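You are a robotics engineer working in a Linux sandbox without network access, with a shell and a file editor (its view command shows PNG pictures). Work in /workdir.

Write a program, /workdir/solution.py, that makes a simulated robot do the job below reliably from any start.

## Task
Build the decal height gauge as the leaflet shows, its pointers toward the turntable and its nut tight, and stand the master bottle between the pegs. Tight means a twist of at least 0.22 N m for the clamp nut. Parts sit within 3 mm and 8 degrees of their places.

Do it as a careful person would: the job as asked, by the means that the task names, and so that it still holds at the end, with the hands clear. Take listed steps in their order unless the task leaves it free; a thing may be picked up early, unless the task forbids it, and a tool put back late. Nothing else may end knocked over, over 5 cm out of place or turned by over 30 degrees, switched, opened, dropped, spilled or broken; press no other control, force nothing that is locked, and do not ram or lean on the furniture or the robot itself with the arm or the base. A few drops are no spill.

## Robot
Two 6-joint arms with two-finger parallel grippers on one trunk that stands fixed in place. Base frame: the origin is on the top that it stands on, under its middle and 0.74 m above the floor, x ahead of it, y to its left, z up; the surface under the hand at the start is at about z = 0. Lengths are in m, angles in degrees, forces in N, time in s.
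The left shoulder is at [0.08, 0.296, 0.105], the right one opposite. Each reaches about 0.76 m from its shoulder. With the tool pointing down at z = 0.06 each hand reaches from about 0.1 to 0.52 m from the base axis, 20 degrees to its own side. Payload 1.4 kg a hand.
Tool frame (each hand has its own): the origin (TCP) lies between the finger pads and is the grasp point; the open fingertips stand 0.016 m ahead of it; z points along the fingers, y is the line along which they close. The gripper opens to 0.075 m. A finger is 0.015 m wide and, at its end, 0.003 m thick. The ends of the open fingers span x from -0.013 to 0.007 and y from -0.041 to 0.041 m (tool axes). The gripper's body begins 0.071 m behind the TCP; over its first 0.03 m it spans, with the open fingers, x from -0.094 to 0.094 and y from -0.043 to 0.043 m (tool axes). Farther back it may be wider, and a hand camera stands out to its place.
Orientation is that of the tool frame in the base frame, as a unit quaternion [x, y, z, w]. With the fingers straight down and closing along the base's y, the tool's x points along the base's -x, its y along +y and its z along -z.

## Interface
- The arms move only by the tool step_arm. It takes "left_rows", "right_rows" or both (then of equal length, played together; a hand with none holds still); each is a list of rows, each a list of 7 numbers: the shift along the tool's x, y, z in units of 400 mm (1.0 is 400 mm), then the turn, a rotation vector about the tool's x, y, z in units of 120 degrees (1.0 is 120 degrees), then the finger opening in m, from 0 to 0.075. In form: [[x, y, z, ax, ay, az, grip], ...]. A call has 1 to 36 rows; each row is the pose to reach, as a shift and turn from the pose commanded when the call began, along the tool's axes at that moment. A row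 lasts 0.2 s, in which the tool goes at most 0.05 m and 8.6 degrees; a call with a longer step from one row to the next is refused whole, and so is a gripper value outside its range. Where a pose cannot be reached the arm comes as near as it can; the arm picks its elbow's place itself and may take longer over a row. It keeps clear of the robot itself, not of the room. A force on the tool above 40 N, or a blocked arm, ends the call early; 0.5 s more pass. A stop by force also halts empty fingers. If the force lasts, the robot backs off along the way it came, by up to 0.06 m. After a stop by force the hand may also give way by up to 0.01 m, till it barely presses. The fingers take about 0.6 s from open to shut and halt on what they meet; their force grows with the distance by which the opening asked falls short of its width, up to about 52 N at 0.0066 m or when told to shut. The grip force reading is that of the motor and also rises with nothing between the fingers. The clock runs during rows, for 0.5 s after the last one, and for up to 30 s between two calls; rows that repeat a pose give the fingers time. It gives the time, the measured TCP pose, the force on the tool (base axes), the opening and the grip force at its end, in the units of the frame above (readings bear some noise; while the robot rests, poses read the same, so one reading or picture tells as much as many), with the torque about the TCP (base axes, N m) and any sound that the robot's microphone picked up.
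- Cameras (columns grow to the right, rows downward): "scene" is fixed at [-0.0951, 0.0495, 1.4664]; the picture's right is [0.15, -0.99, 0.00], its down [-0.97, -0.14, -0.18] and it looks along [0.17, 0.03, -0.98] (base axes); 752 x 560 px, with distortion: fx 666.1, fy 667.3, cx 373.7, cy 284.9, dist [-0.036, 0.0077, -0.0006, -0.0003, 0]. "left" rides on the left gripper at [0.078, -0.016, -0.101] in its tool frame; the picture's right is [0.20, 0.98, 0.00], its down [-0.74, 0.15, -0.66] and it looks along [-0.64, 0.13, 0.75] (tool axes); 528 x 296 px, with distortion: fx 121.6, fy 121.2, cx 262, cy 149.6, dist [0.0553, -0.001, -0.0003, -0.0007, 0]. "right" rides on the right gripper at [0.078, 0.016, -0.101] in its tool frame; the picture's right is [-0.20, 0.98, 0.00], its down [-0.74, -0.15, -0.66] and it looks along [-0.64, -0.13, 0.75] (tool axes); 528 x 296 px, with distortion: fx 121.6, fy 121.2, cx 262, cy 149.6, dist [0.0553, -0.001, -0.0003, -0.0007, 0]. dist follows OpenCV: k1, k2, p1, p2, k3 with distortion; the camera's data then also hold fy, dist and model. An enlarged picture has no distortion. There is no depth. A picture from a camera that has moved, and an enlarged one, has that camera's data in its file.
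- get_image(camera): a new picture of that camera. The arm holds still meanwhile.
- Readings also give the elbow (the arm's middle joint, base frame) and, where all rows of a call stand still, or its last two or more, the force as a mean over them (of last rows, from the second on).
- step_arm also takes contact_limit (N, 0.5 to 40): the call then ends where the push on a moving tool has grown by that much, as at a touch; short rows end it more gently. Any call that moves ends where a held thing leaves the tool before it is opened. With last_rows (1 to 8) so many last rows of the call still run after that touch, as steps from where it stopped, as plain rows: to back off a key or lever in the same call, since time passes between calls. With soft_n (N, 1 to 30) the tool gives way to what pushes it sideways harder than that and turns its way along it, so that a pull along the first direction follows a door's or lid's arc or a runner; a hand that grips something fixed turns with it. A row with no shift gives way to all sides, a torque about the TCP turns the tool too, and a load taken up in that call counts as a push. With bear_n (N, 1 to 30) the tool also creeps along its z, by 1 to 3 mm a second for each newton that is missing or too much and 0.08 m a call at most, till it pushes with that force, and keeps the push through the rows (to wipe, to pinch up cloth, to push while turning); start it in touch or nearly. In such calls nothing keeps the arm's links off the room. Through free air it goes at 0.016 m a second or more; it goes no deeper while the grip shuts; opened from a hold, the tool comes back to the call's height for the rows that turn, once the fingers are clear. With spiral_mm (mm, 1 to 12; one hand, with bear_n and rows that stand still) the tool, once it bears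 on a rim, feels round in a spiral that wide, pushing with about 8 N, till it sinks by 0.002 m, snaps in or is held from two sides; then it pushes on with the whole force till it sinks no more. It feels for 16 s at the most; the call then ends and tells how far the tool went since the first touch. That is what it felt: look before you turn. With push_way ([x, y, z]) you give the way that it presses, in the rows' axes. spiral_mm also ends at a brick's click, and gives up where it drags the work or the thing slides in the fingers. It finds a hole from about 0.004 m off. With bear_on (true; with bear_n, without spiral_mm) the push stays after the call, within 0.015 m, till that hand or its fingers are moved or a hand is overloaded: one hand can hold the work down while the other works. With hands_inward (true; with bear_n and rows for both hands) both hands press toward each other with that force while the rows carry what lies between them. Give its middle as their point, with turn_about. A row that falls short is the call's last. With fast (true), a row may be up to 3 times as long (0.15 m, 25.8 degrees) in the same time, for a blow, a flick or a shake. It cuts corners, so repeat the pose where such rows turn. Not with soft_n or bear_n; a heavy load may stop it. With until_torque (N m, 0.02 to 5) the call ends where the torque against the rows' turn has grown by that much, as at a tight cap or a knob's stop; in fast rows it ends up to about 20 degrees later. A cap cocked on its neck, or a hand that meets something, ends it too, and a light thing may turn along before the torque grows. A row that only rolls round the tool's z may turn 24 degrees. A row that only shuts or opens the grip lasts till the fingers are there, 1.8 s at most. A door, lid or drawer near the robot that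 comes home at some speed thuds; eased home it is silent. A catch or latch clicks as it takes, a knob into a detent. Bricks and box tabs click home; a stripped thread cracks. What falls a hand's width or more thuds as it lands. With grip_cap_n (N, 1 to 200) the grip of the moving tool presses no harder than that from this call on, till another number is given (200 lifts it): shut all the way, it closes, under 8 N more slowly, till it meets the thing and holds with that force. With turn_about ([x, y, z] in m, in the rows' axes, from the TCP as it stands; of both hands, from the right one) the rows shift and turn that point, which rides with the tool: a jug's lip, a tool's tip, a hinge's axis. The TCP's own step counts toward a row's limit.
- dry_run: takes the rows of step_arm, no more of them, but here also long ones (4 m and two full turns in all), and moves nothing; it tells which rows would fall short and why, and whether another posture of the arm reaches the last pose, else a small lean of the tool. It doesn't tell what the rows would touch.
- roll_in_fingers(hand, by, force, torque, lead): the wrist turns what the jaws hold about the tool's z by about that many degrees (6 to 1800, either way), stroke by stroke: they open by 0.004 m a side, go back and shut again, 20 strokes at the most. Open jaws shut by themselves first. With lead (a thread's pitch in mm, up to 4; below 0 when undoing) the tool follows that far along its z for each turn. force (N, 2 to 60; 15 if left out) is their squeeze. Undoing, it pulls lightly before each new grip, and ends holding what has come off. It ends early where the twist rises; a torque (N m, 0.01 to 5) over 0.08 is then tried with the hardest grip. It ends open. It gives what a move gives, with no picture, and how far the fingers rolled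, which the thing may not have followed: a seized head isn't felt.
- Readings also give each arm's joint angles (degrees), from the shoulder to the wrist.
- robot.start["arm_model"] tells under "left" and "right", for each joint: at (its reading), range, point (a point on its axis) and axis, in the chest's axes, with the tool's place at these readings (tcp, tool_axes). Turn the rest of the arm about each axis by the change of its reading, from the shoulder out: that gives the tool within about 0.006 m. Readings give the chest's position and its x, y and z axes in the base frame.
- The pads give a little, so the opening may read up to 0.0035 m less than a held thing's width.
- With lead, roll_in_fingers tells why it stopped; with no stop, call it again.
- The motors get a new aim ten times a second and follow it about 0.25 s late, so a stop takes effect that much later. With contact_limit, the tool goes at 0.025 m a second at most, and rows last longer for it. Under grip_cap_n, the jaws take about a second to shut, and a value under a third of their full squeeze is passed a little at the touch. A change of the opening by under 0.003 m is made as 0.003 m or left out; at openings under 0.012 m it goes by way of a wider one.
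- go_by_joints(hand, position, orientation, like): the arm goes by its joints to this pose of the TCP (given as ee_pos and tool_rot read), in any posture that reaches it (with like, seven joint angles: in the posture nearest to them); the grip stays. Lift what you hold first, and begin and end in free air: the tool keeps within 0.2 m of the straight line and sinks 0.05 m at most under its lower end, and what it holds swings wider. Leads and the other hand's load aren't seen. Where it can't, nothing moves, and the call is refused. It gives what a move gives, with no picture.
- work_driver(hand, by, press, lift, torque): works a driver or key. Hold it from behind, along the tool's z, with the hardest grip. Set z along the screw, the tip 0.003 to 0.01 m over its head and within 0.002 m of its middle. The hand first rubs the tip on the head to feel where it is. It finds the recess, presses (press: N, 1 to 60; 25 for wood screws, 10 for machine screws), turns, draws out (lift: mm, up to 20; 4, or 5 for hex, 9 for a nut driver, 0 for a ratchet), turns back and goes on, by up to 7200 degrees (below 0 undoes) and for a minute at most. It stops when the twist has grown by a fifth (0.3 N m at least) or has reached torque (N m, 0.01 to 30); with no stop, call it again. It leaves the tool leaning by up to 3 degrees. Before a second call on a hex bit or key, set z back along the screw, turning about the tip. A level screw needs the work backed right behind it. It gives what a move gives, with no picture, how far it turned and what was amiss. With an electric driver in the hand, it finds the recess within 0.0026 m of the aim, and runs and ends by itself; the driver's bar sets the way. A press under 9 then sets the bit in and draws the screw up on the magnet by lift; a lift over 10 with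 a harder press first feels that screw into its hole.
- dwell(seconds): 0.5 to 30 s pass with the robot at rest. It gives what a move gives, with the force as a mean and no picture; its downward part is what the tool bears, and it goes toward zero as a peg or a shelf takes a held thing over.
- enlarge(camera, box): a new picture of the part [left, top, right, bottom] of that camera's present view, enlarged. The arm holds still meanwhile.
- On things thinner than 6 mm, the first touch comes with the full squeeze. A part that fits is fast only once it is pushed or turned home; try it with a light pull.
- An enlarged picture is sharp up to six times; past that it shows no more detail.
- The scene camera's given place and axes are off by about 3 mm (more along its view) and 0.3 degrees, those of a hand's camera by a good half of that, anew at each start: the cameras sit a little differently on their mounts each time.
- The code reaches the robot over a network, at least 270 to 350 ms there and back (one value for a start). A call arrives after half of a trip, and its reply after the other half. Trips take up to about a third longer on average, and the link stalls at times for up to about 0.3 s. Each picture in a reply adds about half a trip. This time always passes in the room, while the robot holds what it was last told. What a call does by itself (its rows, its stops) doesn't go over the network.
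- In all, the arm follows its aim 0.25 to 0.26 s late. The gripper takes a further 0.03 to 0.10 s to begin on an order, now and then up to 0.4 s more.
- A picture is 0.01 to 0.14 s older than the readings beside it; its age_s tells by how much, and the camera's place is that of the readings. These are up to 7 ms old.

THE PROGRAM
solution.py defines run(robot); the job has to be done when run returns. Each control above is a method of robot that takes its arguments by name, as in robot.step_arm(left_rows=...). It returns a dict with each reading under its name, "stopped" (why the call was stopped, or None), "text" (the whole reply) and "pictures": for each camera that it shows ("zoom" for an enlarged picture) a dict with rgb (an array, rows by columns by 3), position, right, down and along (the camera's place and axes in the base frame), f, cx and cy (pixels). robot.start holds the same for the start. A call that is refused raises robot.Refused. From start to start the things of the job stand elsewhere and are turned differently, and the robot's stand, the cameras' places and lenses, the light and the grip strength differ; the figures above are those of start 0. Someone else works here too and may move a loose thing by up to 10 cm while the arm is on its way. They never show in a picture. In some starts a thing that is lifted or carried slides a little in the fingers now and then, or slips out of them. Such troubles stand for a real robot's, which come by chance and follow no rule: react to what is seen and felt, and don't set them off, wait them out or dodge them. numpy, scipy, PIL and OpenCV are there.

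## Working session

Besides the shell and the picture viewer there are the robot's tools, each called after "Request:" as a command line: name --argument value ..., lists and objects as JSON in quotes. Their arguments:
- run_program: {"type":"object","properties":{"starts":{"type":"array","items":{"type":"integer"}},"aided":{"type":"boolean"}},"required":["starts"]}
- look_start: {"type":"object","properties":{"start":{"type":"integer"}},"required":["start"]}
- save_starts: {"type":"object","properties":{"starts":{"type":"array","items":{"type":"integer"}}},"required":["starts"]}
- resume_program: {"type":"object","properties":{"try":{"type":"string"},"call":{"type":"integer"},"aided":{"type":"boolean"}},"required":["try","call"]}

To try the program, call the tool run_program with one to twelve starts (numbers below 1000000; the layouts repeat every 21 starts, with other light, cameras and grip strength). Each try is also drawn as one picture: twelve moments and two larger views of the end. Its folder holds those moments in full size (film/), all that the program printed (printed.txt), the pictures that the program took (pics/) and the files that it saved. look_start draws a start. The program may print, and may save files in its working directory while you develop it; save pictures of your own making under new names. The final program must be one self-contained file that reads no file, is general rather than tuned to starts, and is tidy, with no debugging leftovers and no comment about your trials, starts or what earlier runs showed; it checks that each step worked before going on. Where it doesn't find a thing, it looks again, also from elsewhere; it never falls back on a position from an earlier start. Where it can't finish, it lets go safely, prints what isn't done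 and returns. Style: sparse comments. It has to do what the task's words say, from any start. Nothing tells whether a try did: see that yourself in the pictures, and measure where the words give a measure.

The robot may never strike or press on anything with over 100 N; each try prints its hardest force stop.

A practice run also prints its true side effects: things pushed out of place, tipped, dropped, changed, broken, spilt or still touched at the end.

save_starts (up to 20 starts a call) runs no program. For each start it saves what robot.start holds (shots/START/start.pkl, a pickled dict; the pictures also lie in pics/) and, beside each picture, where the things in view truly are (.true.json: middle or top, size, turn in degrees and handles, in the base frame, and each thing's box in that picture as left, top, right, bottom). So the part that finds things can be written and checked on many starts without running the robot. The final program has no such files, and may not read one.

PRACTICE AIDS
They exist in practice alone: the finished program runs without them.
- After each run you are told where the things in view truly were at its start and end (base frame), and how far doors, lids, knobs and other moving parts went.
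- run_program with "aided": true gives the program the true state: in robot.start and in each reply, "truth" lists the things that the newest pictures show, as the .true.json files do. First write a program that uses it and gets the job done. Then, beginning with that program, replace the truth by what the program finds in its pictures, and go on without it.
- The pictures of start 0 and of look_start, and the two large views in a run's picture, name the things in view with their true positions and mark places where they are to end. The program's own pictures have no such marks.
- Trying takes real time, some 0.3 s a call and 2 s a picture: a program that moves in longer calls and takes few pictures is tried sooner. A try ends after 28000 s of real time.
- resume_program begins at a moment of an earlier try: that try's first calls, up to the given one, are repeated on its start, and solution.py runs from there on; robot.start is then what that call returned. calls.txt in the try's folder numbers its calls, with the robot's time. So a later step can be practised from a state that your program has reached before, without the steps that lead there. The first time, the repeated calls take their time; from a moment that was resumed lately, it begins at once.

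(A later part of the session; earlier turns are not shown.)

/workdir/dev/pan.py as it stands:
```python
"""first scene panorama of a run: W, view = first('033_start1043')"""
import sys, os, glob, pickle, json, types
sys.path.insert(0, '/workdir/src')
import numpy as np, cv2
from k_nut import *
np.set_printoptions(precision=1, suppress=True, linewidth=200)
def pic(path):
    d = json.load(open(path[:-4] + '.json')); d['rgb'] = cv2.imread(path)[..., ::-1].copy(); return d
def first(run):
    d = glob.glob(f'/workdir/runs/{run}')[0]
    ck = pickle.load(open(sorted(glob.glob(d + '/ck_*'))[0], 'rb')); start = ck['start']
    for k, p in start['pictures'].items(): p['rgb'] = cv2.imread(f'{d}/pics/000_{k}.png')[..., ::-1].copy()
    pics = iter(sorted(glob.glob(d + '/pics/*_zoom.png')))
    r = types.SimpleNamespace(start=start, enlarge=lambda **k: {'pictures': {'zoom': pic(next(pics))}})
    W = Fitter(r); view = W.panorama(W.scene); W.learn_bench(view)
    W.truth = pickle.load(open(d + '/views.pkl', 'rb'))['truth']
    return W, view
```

```bash
cd /workdir; awk '$1>=349' runs/042_start2026/log.txt | grep -v "see scene\|glide err\|planned\|travel" | cut -c1-190 | head -130
```

```text
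 349  745.5     see right z1.3   0.2s
 349  745.5     found peg 2 [ 181.5 -115.1   -0. ] up 1.0 score 0.54
 353  757.1  pick peg 2 left grip 0 tilt 10 slant 0 cost 0.2 short 0 
 355  763.5     see left z1.8 peg 2 0.49/1.0 e=[-3.3  2.7  0.5]t90 fing [0.85, 0.72] 0.2s
 356  763.5     see left z5.2 peg 2 0.29/1.0 e=[-3.6  2.9  0.5]t90 fing [0.84, 0.83] 0.0s
 359  773.3     see left z6.0 peg 2 0.11/1.0 e=[-3.6  3.   0.5]t90 fing [0.81, 0.88] 0.0s
 363  784.0 **  the fingers did not close on the peg 2
 367  786.0  pick peg 2 left grip 0 tilt 0 slant 0 cost 0.8 short 0 
 369  793.0     see left z1.9 plate 0.93/0.2; peg 2 0.35/1.0 e=[-0.6  4.1  2.5]t90 fing [0.88, 0.82] 0.3s
 370  793.0     see left z5.5 peg 2 0.23/1.0 e=[-0.6  4.1  2.5]t90 fing [0.91, 0.9] 0.0s
 372  793.0     see left z1.4 plate 0.94/0.3  0.2s
 386  812.4     found peg 2 [367.1 221.4  12. ] up 1.0 score 0.84
 387  821.0  pick peg 2 left grip 0 tilt 28 slant 0 cost 1.0 short 0 
 389  827.9     see left z1.7 plate 0.54/0.4; cross 0.13/0.9; peg 1 0.25/0.5; peg 2 0.14/1.0 e=[  2.1   1.4 -14. ]t0 fing [0.79, 0.66] 0.3s
 390  827.9     see left z5.0 plate 0.44/0.1; cross 0.12/0.8; peg 2 0.07/1.0 e=[  2.1   1.4 -14. ]t0 fing [0.79, 0.64] 0.1s
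 392  827.9     see left z1.3 plate 0.60/0.5; cross 0.16/0.9; peg 1 0.24/0.5  0.3s
 405  844.2     found peg 2 [367.1 221.4  12. ] up 1.0 score 0.83
 406  854.0  pick peg 2 left grip 0 tilt 28 slant 0 cost 1.0 short 0 
 408  861.6     see left z1.7 plate 0.63/0.4; cross 0.13/0.9; peg 1 0.22/0.5; peg 2 0.43/1.0 e=[ 12.5   5.6 -12.9]t0 fing [0.8, 0.67] 0.3s
 409  861.6     see left z4.9 plate 0.47/0.1; cross 0.10/0.7; peg 2 0.20/1.0 e=[ 12.3   5.4 -13. ]t0 fing [0.79, 0.68] 0.1s
 412  871.8     see left z6.0 plate 0.56/0.1; peg 2 0.16/1.0 e=[14.3  3.4 -2. ]t19 fing [0.84, 0.87] 0.1s
 416  894.2 **  the hand met something beside the peg 2
 420  896.2  pull peg 2 left cost 33.9 [64.2 10.5  0. ]
 422  914.8     see left z2.4 plate 0.83/0.2 fing [0.72, 0.56] 0.2s
 423  914.8     see left z6.0 plate 0.82/0.0 fing [0.71, 0.53] 0.0s
 425  914.8     see left z1.7 plate 0.86/0.5  0.2s
 447  928.1     see left z2.7   0.0s
 456  928.1     see right z2.7   0.0s
 476  956.9     see left z2.7   0.5s
 485  956.9     see right z2.7   0.2s
 505  981.6     see left z2.7 plate 0.73/0.9; cross 0.17/0.9; peg 1 0.34/0.8  0.6s
 514  981.6     see right z2.7 plate 0.85/1.0; cross 0.10/0.9; peg 1 0.03/0.9  0.6s
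 534 1008.2     see left z2.7 plate 0.83/0.9; cross 0.17/0.9; peg 1 0.09/0.7  0.5s
 543 1008.2     see right z2.7 plate 0.79/0.9; cross 0.13/0.9; peg 1 0.06/0.8  0.5s
 554 1038.1     found peg 2 [365.  218.4  12. ] up 1.0 score 0.84
 555 1048.0  pick peg 2 left grip 0 tilt 20 slant 0 cost 2.5 short 0 
 557 1054.6     see left z1.8 plate 0.75/0.3; cross 0.13/0.8; peg 2 0.42/1.0 e=[  9.4   8.4 -13.2]t0 fing [0.91, 0.68] 0.3s
 558 1054.6     see left z5.1 plate 0.55/0.2; cross 0.10/0.6; peg 2 0.28/1.0 e=[  9.4   8.5 -13.2]t0 fing [0.9, 0.6] 0.1s
 561 1064.8     see left z6.0 plate 0.62/0.1; peg 1 0.27/0.6; peg 2 0.05/1.0 e=[12.4  6.4 -2.2]t19 fing [0.94, 0.85] 0.1s
 565 1087.3 **  the hand met something beside the peg 2
 569 1089.3  pull peg 2 left cost 35.0 [-25.6 -15.7   0. ]
 571 1109.9     see left z1.8 plate 0.80/0.5 fing [0.7, 0.54] 0.2s
 572 1109.9     see left z5.1 plate 0.81/0.1 fing [0.25] 0.1s
 574 1109.9     see left z1.3 plate 0.85/0.5  0.2s
 588 1129.5     found peg 2 [366.3 219.   12. ] up 1.0 score 0.84
 589 1141.4  pick peg 2 right grip 0 tilt 51 slant 0 cost 3.2 short 0 
 591 1146.5     see right z1.7 plate 0.55/0.4; cross 0.14/0.9; peg 1 0.35/0.6; peg 2 0.04/1.0 e=[  2.3   1.  -14. ]t0 fing [0.89, 0.89] 0.4s
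 592 1146.5     see right z4.7 plate 0.39/0.1; cross 0.11/0.9; peg 1 0.26/0.6; peg 2 0.04/1.0 e=[  2.3   1.  -14. ]t0 fing [0.97, 0.95] 0.1s
 594 1146.5     see right z1.3 plate 0.40/0.4; cross 0.14/0.9; peg 1 0.27/0.6  0.3s
 607 1160.6     found peg 2 [ 176.9 -112.4   -0. ] up 1.0 score 0.53
 616 1160.6     see left z2.7   0.1s
 625 1160.6     see right z2.7   0.1s
 645 1187.1     see left z2.7 peg 2 DROPPED; plate 0.87/0.7; cross 0.17/0.6  0.6s
 654 1187.1     see right z2.7 plate 0.65/0.2; green spacer 0.36/1.0  0.5s
 665 1214.2     found peg 2 [ 176.9 -112.4   -0. ] up 1.0 score 0.58
 674 1214.2     see left z2.7 plate 0.81/1.0; cross 0.15/0.9; peg 1 0.21/0.6  0.6s
 683 1214.2     see right z2.7 plate 0.65/0.9; cross 0.14/0.9; peg 1 0.05/0.8  0.4s
 703 1237.6     see left z2.7 peg 2 sure; plate 0.66/0.9; cross 0.17/0.9; peg 1 0.21/0.6  0.6s
 704 1252.4  pick peg 2 left grip 0 tilt 0 slant 0 cost 1.2 short 0 
 706 1257.2     see left z1.9 peg 2 0.44/1.0 e=[-5.6 -5.   2.8]t90 fing [0.86, 0.75] 0.3s
 707 1257.2     see left z5.3 peg 2 0.23/1.0 e=[-5.7 -5.1  2.8]t90 fing [0.86, 0.93] 0.0s
 710 1267.3     see left z6.0 peg 2 0.21/1.0 e=[-5.7 -5.1  2.8]t90 fing [0.91, 0.93] 0.0s
 713 1274.2 **  the fingers did not close on the peg 2
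 717 1276.2  pick peg 2 left grip 0 tilt 0 slant 0 cost 1.2 short 0 
 720 1287.5     see left z1.8 peg 2 0.53/1.0 e=[ 6.5 -2.6  2.6]t90 fing [0.81, 0.79] 0.2s
 721 1287.5     see left z5.1 peg 2 0.24/1.0 e=[ 6.6 -2.4  2.6]t90 fing [0.75, 0.92] 0.0s
 724 1287.5  pick peg 2 left grip 0 tilt 0 slant 0 cost 1.2 short 0 
 726 1292.9     see left z1.8 peg 2 0.39/1.0 e=[ 6.5 -2.4  2.6]t90 fing [0.8, 0.77] 0.2s
 727 1292.9     see left z5.1 peg 2 0.20/1.0 e=[ 6.5 -2.5  2.6]t90 fing [0.76, 0.91] 0.0s
 729 1292.9     see left z1.3   0.2s
 729 1292.9 Traceback (most recent call last):
  File "solution.py", line 2569, in run
    W.build(); print('DONE')
    ~~~~~~~^^
  File "solution.py", line 2379, in build
    self.fit_part(self.things[name])
    ~~~~~~~~~~~~~^^^^^^^^^^^^^^^^^^^
  File "solution.py", line 2515, in fit_part
    return super().fit_part(thing)
           ~~~~~~~~~~~~~~~~^^^^^^^
  File "solution.py", line 2266, in fit_part
    raise Defeat(f'the {thing.name} could not be fitted')
<run_path>.Defeat: the peg 2 could not be fitted
 729 1292.9 **  Defeat('the peg 2 could not be fitted')
```

```bash
cd /workdir/dev; cat dt.py; ls ../runs/042_start2026/pics | sed -n 1,6p; cd ../runs/042_start2026; python - <<'E'
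import cv2,numpy as np
ims=[cv2.resize(cv2.imread(f'ov/{n:04d}.jpg'),(640,360),interpolation=cv2.INTER_CUBIC) for n in (238,300,349,355,356,707)]
im=np.vstack([np.hstack(ims[i:i+2]) for i in (0,2,4)])
cv2.imwrite('/tmp/m.png',np.clip(255*(im/255.)**0.8,0,255).astype(np.uint8))
E
```

```text
"""detection on the first scene panorama of every recorded start"""
from pan import *
import time
KN = {'bronze bush': 'bush', 'thrust bearing': 'bearing', 'turntable cross': 'cross', 'centring peg': 'peg', 'square column': 'column',
      'thick washer': 'washer', 'clamp nut': 'nut', 'master bottle': 'bottle'}
def truths(d):
    out = {}
    with open(d + '/views.pkl', 'rb') as f:
        while True:
            try: e = pickle.load(f)
            except Exception: break
            for t in e.get('truth') or (): out.setdefault(KN.get(t['name'], t['name']), []).append(t['centre'])
    return out
def runs():
    best = {}
    for d in sorted(glob.glob('/workdir/runs/*')):
        if os.path.exists(d + '/views.pkl') and glob.glob(d + '/ck_*') and os.path.exists(d + '/pics/009_zoom.png') and os.path.exists(d + '/ov/0009.jpg'):
            best[int(d.split('start')[1])] = d
    return best
def one(d):
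    t0 = time.process_time(); W, v = first(os.path.basename(d)); tr = truths(d); W.panorama = lambda c: v
    sc = {}; settle = W.settle; search = W.search; last = []
    def search2(view, thing, *a):
        r = search(view, thing, *a); sc[thing.name] = max(sc.get(thing.name, 0), r.score); return r
    W.search = search2
    W.scene.bench = None; W.inspect(W.scene, 0.62); bad = []; low = []
    for t in W.known():
        n = t.name.rstrip(' 1234')
        if n in tr:
            e = norm((np.array(tr[n]) - t.middle)[:, :2]).min()
            if e > 0.022: bad.append(f'{t.name}@{(t.middle * 1000).round().tolist()} {sc[t.name]:.2f} up{t.pose[2, 2]:.0f}')
            elif sc[t.name] < 0.6: low.append(f'{t.name} {sc[t.name]:.2f}')
    pegs = [t.middle for t in W.known() if t.name in PEGS]
    if any(norm(a - b) < 0.01 for a, b in itertools.combinations(pegs, 2)): bad.append('double peg')
    return f"{os.path.basename(d)[4:]} miss: {' '.join(t.name if t.name not in STACK else t.name[0] + t.name.split()[1][0] for t in W.missing()) if W.plate.known else 'PLATE'} {'low ' + str(low) if low else ''} {'FALSE ' + str(bad) if bad else ''} {time.process_time() - t0:.0f}s"
if __name__ == '__main__':
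    from multiprocessing import Pool
    R = runs(); ds = [R[int(a)] for a in sys.argv[1:]] or [R[k] for k in sorted(R)]
    with Pool(2) as p:
        for line in p.imap(one, ds): print(line, flush=True)
000_left.json
000_left.png
000_right.json
000_right.png
000_scene.json
000_scene.png
```

View /tmp/m.png

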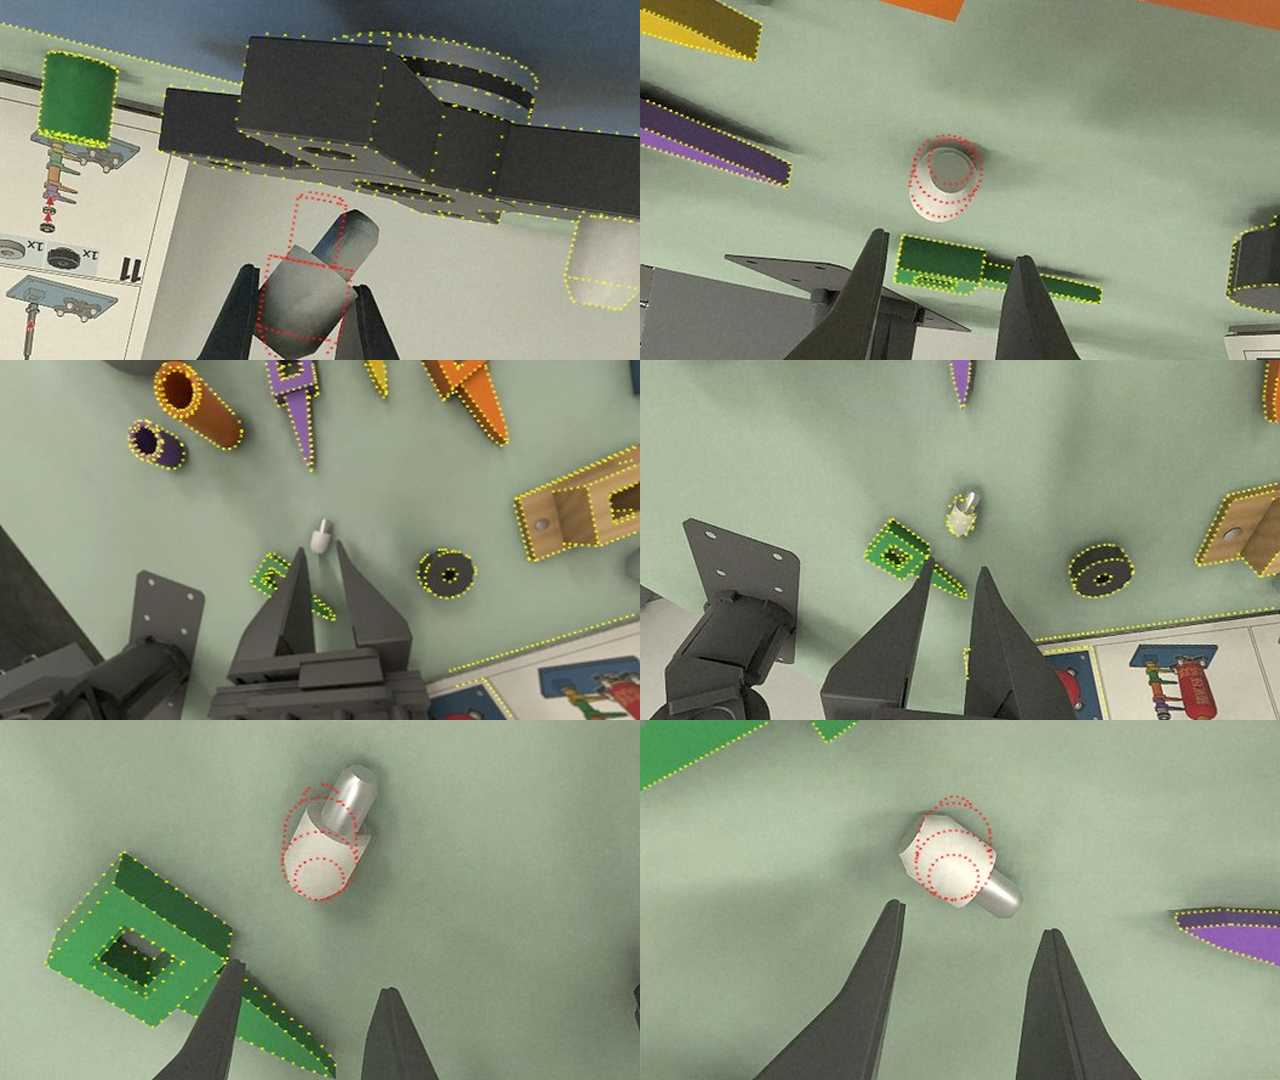

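```bash
cd /workdir; wc -l src/*; cat src/j_build.py
```

```text
   146 src/a_kin.py
   179 src/b_shapes.py
   342 src/c_vision.py
   208 src/d_model.py
   266 src/e_sight.py
   177 src/f_arm.py
   158 src/g_room.py
   210 src/h_plan.py
   213 src/i_job.py
   367 src/j_build.py
   135 src/k_nut.py
  2401 total
from i_job import *
# ---
STUD_TOP, SQUARE_TOP = 0.206, 0.179  # Above the column's foot.
THREAD = 0.007  # Where the nut meets the thread, above its home.
HOVER = 0.004


class Builder(Explorer):
    """Takes the parts to their seats."""

    def __init__(self, robot):
        super().__init__(robot)
        plate, cross, column, spindle = self.plate, self.things['cross'], self.things['column'], shift(SPINDLE * MM)
        self.seats = {'bush': Station(spindle @ shift(z=0.012), plate, 0.022),
                      'bearing': Station(spindle @ shift(z=0.012), plate, 0.022),
                      'cross': Station(spindle @ shift(z=0.023) @ spin(45 * DEG), plate, 0.011),
                      'column': Station(shift(SOCKET * MM, 0, 0.013), plate, 0.019),
                      'bottle': Station(shift(z=0.014), cross, 0.016)}
        for name, turn in zip(PEGS, QUARTERS):
            self.seats[name] = Station(turn @ shift(PEG_CIRCLE * MM, 0, 0.003), cross, 0.011)
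        z = 0.024
        for name in STACK + ['washer']:
            self.seats[name] = Station(shift(z=z), column, STUD_TOP - z, True)
            z += KINDS[name].height
        self.home, self.tight = Station(shift(z=z), column), False
        self.seats['nut'] = Station(shift(z=z + THREAD), column, STUD_TOP - z - THREAD, True)

    @staticmethod
    def tool_for(arm, T):
        """The pose of the tool that brings what it holds to T."""
        return T @ inv(arm.load.pose) @ arm.pose

    def jostle(self, station):
        """The cross turns and rocks at a touch, and the column has play in its socket."""
        cross, seat = self.things['cross'], self.seats['cross'].local
        if station.parent is cross:
            level = shift(*(cross.local - seat)[:2, 3]) @ seat @ spin(yaw_of(inv(seat) @ cross.local))
            cross.attach(self.plate, level, spread((0.25, 0.25, 0.15), (0.2, 0.2, 3)))
        if station.threaded:
            station.parent.loosen(spread(0, (0.3, 0.3, 0.7)))

    def still_there(self, arm, thing, spot):
        """Looks from a hand that has come over a part whether its plan for that spot still holds."""
        was = thing.pose
        seen = [self.look(arm, [thing], spot, radius)[0] for radius in (0.1, 0.02 + min(thing.kind.shape.radius, 0.04))]
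        if not any(seen):
            thing.refuted.append(thing.middle)
            thing.misses = 1
        return not self.catch_up() and any(seen) and norm(apply(thing.pose @ inv(was), spot) - spot) < 0.012

    @staticmethod
    def take_hold(arm, thing, stance):
        """Closed jaws centre a part and square it up; they leave how far in it sits and its pitch as they were."""
        felt = inv(arm.fingers.pose) @ thing.pose @ stance.tool
        off, pitch = (apply(felt, PAD) - PAD) * [1, 0, 1], rotvec(felt[:3, :3])[1]
        doubt = 1 + 6 * norm(rotvec(stance.slant[:3, :3]))
        thing.attach(arm.fingers, shift(*PAD + off) @ spin(pitch, 1) @ shift(*-PAD) @ inv(stance.tool),
                     spread((0.8 * doubt, 0.2, 0.8 * doubt), (0.4, doubt, 0.4)), PAD)
        thing.play, arm.load, arm.payload = spread((4, 0.3, 4), (1, 6, 1)), thing, thing.kind.weight

    def pick(self, thing, move):
        """Takes a part up; False if it turns out to be elsewhere."""
        arm, stance = move.arm, move.pick

        def grasp(height=0.0):
            return shift(z=height) @ thing.pose @ stance.tool @ stance.slant @ inv(arm.fingers.local)

        self.travel(arm, arm.solve(grasp(stance.rise)), stance.opening)
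        if not self.still_there(arm, thing, apply(grasp(), PAD)):
            return False
        ahead, arm.exit, arm.span = grasp()[:3, 2] * [1, 1, 0], grasp(stance.rise), move.grip.width
        back = shift(*ahead / (norm(ahead) + 1e-9) * max(move.grip.ahead, -0.004))
        if max(norm((T - back @ arm.exit)[:2, 3]) for T in (arm.pose, arm.aimed_pose)) > 2.5 * MM:
            arm.glide(back @ arm.exit)
        if not arm.glide(back @ grasp(HOVER)) or norm((arm.pose - arm.aimed_pose)[:3, 3]) > 0.012:
            raise Trouble(f'the hand met something over the {thing.name}')
        self.look(arm, [thing] if thing.kind.height < 0.1 else [], apply(grasp(), PAD), 0.012 + min(thing.kind.shape.radius, 0.04))
        for attempt, allowed in enumerate((1.4, 1.8, 2.5, 4.5)):
            done = arm.glide(grasp(), 0.012, free=attempt > 0, fine=attempt > 1)
            miss = inv(grasp() @ shift(*PAD)) @ arm.pose @ shift(*PAD)
            if done and norm(miss[:3, 3]) < allowed * MM and norm(rotvec(miss[:3, :3])) < 2 * DEG:
                break
        else:
            raise Trouble(f'the hand met something beside the {thing.name}')
        before = arm.pose
        arm.set_grip(0.0)
        if not arm.holds:
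            arm.set_grip(stance.opening)
            thing.loosen(thing.play)
            raise Trouble(f'the fingers did not close on the {thing.name}')
        self.take_hold(arm, thing, stance)
        if not arm.glide(shift(z=stance.rise) @ before, 0.04) or not arm.holds:
            raise Trouble(f'the {thing.name} did not come up')
        arm.exit = None
        return True

    def draw_near(self, thing, pull):
        """Shifts a part that no hand can grip where it is."""
        arm = pull.arm

        def tool(height, way=0.0):
            return shift(*thing.pose[:3, 3] + way + height * EZ) @ pull.tool @ inv(arm.fingers.local)

        self.travel(arm, arm.solve(tool(0.025)), 0.0)
        if not self.still_there(arm, thing, thing.middle):
            return
        arm.exit = tool(0.025)
        for attempt in range(2):
            arm.glide(tool(0.009))
            self.look(arm, [thing], thing.middle, 0.04)
        arm.glide(tool(-MM), 0.012, free=False)
        arm.glide(tool(-MM, pull.way), 0.025, free=False)
        gone = (arm.pose - tool(0.0))[:3, 3] * [1, 1, 0]
        arm.exit = tool(0.025, gone)
        self.settle(thing, shift(*gone) @ thing.pose, 30)
        self.leave(arm)
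        self.look_for(thing, thing.middle)

    def line_up(self, arm, station, turn):
        """Brings the held part right over the mouth of its station."""
        thing, height = arm.load, station.depth + HOVER
        focus = [thing] + [station.parent] * (station.parent not in (None, self.plate))
        for attempt in range(6):
            foot = station.at(height)[:3, 3]
            size = min(thing.kind.shape.radius, 0.045) + 0.014 + 0.15 * (thing.kind.height > 0.1)
            middle = foot + [0, 0, 0.3 * thing.kind.height * (thing.kind.height > 0.1)]
            self.look(arm, focus, middle, 0.11 if attempt == 0 else size)
            if thing.kind.height > 0.1 and station.parent:
                self.look(arm, focus, foot, 0.04 + thing.kind.shape.high[0])
            miss = inv(station.at(height) @ turn) @ thing.pose
            off, askew = norm(miss[:3, 3] * [1, 1, 0.3]), norm(rotvec(miss[:3, :3]))
            if attempt and off < (1.3 + 2 * (station.parent is None)) * MM and askew < 1.5 * DEG:
                return
            if not arm.glide(self.tool_for(arm, station.at(height) @ turn), 0.035) or not arm.holds:
                raise Trouble(f'the {thing.name} could not be lined up')

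    def sink(self, arm, station, turn, height):
        """Lowers the held part to a height over its seat, working it about if it catches; tells whether it got there."""
        thing = arm.load
        for radius in (0, 2 * MM, 3.5 * MM):
            if radius:
                lightly = station.at(max(height, station.height_of(thing.pose) - 3 * MM)) @ turn
                circle = [twist([radius * math.cos(a), radius * math.sin(a), 0, 0, 0, 20 * radius * math.sin(2 * a)])
                          for a in np.arange(24) * math.pi / 10]
                arm.slide(arm.solve(self.tool_for(arm, lightly @ np.array(circle))), calm=0)
            done = arm.glide(self.tool_for(arm, station.at(height) @ turn), 0.03, free=False)
            self.jostle(station)
            if not arm.holds:
                raise Trouble(f'the {thing.name} left the fingers')
            if not done or station.height_of(thing.pose) < max(height + 2.5 * MM, (4 if station.parent else 10) * MM):
                return done
        return False

    def insert(self, move, turn):
        arm, station = move.arm, move.station
        end = move.place.short or -MM
        mouths = [station.depth, station.depth - STUD_TOP + SQUARE_TOP][:1 + station.threaded]
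        for attempt in range(3):
            self.line_up(arm, station, turn)
            if all(self.sink(arm, station, turn, height) for height in [h - 0.006 for h in mouths if h - 0.008 > end] + [end]):
                return
            arm.glide(shift(z=station.depth + HOVER - station.height_of(arm.load.pose)) @ arm.pose, 0.03, free=False)
        raise Trouble(f'the {arm.load.name} does not go home')

    def cross_error(self, arm):
        cross = self.things['cross']
        seen = self.look(arm, [cross], cross.middle, 0.065)[0]
        return yaw_of(inv(self.seats['cross'].at(0)) @ cross.pose) if seen else 0.0

    def square_cross(self, arm):
        """Turns the cross back to its bearing by the peg that a hand still holds in it."""
        cross = self.things['cross']
        for attempt in range(2):
            error, seat = self.cross_error(arm), self.seats['cross'].at(0)
            if abs(error) < 2.2 * DEG:
                return
            arm.glide(seat @ spin(-error) @ inv(seat) @ arm.aimed_pose, 0.01, free=False)
            cross.attach(self.plate, cross.local @ spin(-error), spread((0.3, 0.3, 0.15), (0.2, 0.2, 2)))

    def release(self, move, turn):
        arm, station, thing = move.arm, move.station, move.arm.load
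        T = thing.pose
        arm.set_grip(move.place.opening)
        arm.load, arm.payload = None, 0.0
        if station.parent:
            self.put_on(thing, station, station.local)
        else:
            self.settle(thing, shift(*(T - station.local @ turn)[:2, 3]) @ station.local @ turn, 2)

    @staticmethod
    def put_on(thing, station, local):
        turnable = bool(thing.kind.folds)
        thing.attach(station.parent, local, spread((0.5, 0.5, 2), (0.7, 0.7, 1.2 * turnable)))
        thing.known, thing.misses, thing.play = True, 0, spread((1, 1, 6), (3, 3, 5 * turnable))

    def leave(self, arm):
        """Takes a hand straight back to where it left the free air."""
        if arm.exit is not None:
            way_out, arm.exit = arm.exit, None
            arm.glide(way_out, free=False) if arm.load else arm.follow([arm.line(way_out, 12)], pace=0.4)

    def accept(self, thing):
        """Takes a part as fitted if it sits level and all the way down."""
        station, turnable = self.seats[thing.name], bool(thing.kind.folds)
        height = station.height_of(thing.pose)
        if height < 3 * MM and norm((inv(station.at(0)) @ thing.pose)[:2, 2]) < 6 * DEG:
            thing.attach(station.parent, shift(z=-height * (thing.name != 'nut')) @ thing.local,
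                         spread((0.3, 0.3, 0.15), (0.2, 0.2, 0.8 * turnable)))
            thing.placed, thing.play = True, spread(0.3, (0.5, 0.5, 4 * turnable))

    def find_on_seat(self, view, thing, least):
        """Searches the whole way onto its seat for a part, as it may have stuck there."""
        station, screens = self.seats[thing.name], self.screens(view, thing)
        best = max((self.judge(view, thing, station.at(z), screens, True) for z in np.arange(0, station.depth + 0.004, 0.004)),
                   key=lambda sighting: sighting.score)
        if best.score > least:
            self.put_on(thing, station, inv(station.parent.pose) @ best.pose @ twist(best.fit.motion))
            self.accept(thing)
        return best.score > least

    def find(self, view, thing, *where):
        due = thing.trace is not None and thing.name == next((name for name in ORDER if not self.things[name].placed), None)
        return 1.0 if due and self.find_on_seat(view, thing, 0.55) else super().find(view, thing, *where)

    def check_seat(self, arm, thing, seen=()):
        """Looks whether a part that was let go at its seat sits there; else, how far it got."""
        station = self.seats[thing.name]
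        self.jostle(station)
        if any([*seen, *self.look(arm, [thing], station.at(0.01)[:3, 3], min(thing.kind.shape.radius, 0.05) + 0.02)]):
            self.accept(thing)
        else:
            view = self.glance(arm.camera, station.at(station.depth / 2)[:3, 3], 0.03 + station.depth / 2 + thing.kind.height)
            thing.known = False
            self.track_all(view)
            if not self.find_on_seat(view, thing, 0.4):
                self.settle(thing, station.at(0), 30)
                thing.misses = 1
        if not thing.placed:
            raise Trouble(f'the {thing.name} is not on its seat')

    def place(self, move):
        arm, station, thing = move.arm, move.station, move.arm.load
        turn = move.place.tool @ inv(move.pick.tool)
        aside = self.plate.pose[:3, 0] * 0.02 * (station is self.seats['bottle'])
        self.travel(arm, arm.solve(self.tool_for(arm, shift(*aside) @ station.at(move.place.rise) @ turn)))
        try:
            self.insert(move, turn)
            if thing.name in PEGS and station.parent:
                self.square_cross(arm)
        finally:
            arm.exit = shift(z=move.place.rise - station.height_of(thing.pose)) @ arm.pose
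        self.release(move, turn)
        seen = self.look(arm, [thing], station.at(0.01)[:3, 3], min(thing.kind.shape.radius, 0.05) + 0.02)
        self.leave(arm)
        if station.parent:
            self.check_seat(arm, thing, seen)
        if thing.placed and thing.name == PEGS[-1] and abs(self.cross_error(arm)) > 4.5 * DEG:
            thing.placed = False
            raise Trouble('the cross has turned')

    def put_down(self, arm):
        """Puts what a hand holds on a free place of the bench."""
        thing, room, moves = arm.load, Room(self, arm), []
        key, held = (grip(arm.span / MM, 0), 0), Stance(0.0, inv(thing.local))
        for rest in thing.kind.rests:
            stations = free_stations(self, room, thing, rest)
            for station, places in zip(stations, stances(room, thing.kind, stations, {key: held.tool})):
                move = best_move(arm, {key: held}, places, station)
                moves.append(move._replace(cost=move.cost + 5 * (not stands(rest))))
        if cheapest(moves).cost == math.inf:
            raise Trouble(f'no place to put the {thing.name} down')
        self.place(cheapest(moves))

    def regain(self, arm):
        """After a mishap: gets the hand free and finds out what became of the part that it held."""
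        thing = arm.load
        if thing is None or arm.holds:
            return self.leave(arm)
        station, T = self.seats[thing.name], thing.pose
        arm.load, arm.payload = None, 0.0
        arm.set_grip(arm.span + 2 * SPARE)
        self.settle(thing, T, 30)
        thing.misses = 1
        self.leave(arm)
        if (station.parent.placed or station.parent is self.plate) and norm((T - station.at(0))[:2, 3]) < 0.008:
            self.put_on(thing, station, station.local)
            self.check_seat(arm, thing)

    def find_again(self, thing):
        """Makes sure that a part, and all that stands tall and loose, is where it is believed to be."""
        self.catch_up()
        for other in self.known():
            if other is thing or other.name in ('bottle', 'column') and not other.placed:
                self.track_all(self.glance(self.scene, other.middle, 0.2))
        self.catch_up()
        self.survey([other for other in self.missing() if other is thing or other.kind.height > 0.03])
        self.survey([thing])
        if not thing.known:
            raise Defeat(f'the {thing.name} is nowhere to be seen')

    def source_of(self, thing):
        T, seat = thing.pose, self.seats[thing.name]
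        if thing.parent:
            return Station(T, None, max(seat.depth - seat.height_of(T), 0.0), seat.threaded)
        depths = [fixture.kind.height - T[2, 3] for fixture in map(self.things.get, ('rack', 'holder'))
                  if fixture.known and clearance(T[:3, 3] + MM * EZ, fixture.pose, fixture.kind.solids) < 0]
        return Station(T, None, max(depths, default=0.0))

    def next_step(self, thing):
        """The part to handle next for the sake of this one, and how: itself, or one that is in its way."""
        source, seat = self.source_of(thing), self.seats[thing.name]
        step = Planner(self, thing, source).plan(seat)
        if thing.kind.two_sided and not stands(thing.pose):
            flipped = Station(thing.pose @ shift(z=thing.kind.height) @ spin(math.pi, 0))
            other = Planner(self, thing, flipped).plan(seat)
            if other.cost < step.cost:
                self.settle(thing, flipped.local, 3)
                source, step = flipped, other
        near = [other for other in self.known() if other.name in ORDER and other.parent is None and other is not thing
                and min(norm((other.middle - T[:3, 3])[:2]) for T in (thing.pose, seat.at(0))) < 0.08 + 1.2 * other.kind.height]
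        near.sort(key=lambda other: -other.kind.height)
        for count, other in enumerate(near if step.cost > 12 else (), 1):
            if Planner(self, thing, source, near[:count]).plan(seat).cost < step.cost - 5:
                aside = Planner(self, other, self.source_of(other)).move_aside()
                if aside.cost < 10:
                    return other, aside
        if step.cost == math.inf:
            for other in (thing, *near):
                other.witness = self.scene.pose[:3, 3] if other.parent is None else None
            raise Trouble(f'no hand can take the {thing.name} to its seat')
        return thing, step

    def advance(self, thing):
        self.find_again(thing)
        if thing.placed:
            return
        part, step = self.next_step(thing)
        arm, pulls = step.arm, isinstance(step, Pull)
        postures = [step.angles] if pulls else np.linspace(step.pick.angles, step.place.angles, 4)
        self.park(arm.other, postures)
        arm.shunned.append(postures[0])
        if pulls:
            return self.draw_near(part, step)
        if self.pick(part, step):
            arm.shunned[-1] = postures[-1]
            self.place(step)
        arm.shunned.pop()

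    def fit_part(self, thing):
        mishap = False
        for arm in self.arms:
            arm.shunned = []
        for attempt in range(16):
            try:
                for arm in self.arms if mishap else ():
                    self.regain(arm)
                    if arm.load:
                        self.put_down(arm)
                mishap = False
                if not thing.placed:
                    self.advance(thing)
            except Trouble as trouble:
                print(trouble)
                mishap = True
            if thing.placed:
                return
        raise Defeat(f'the {thing.name} could not be fitted')
```

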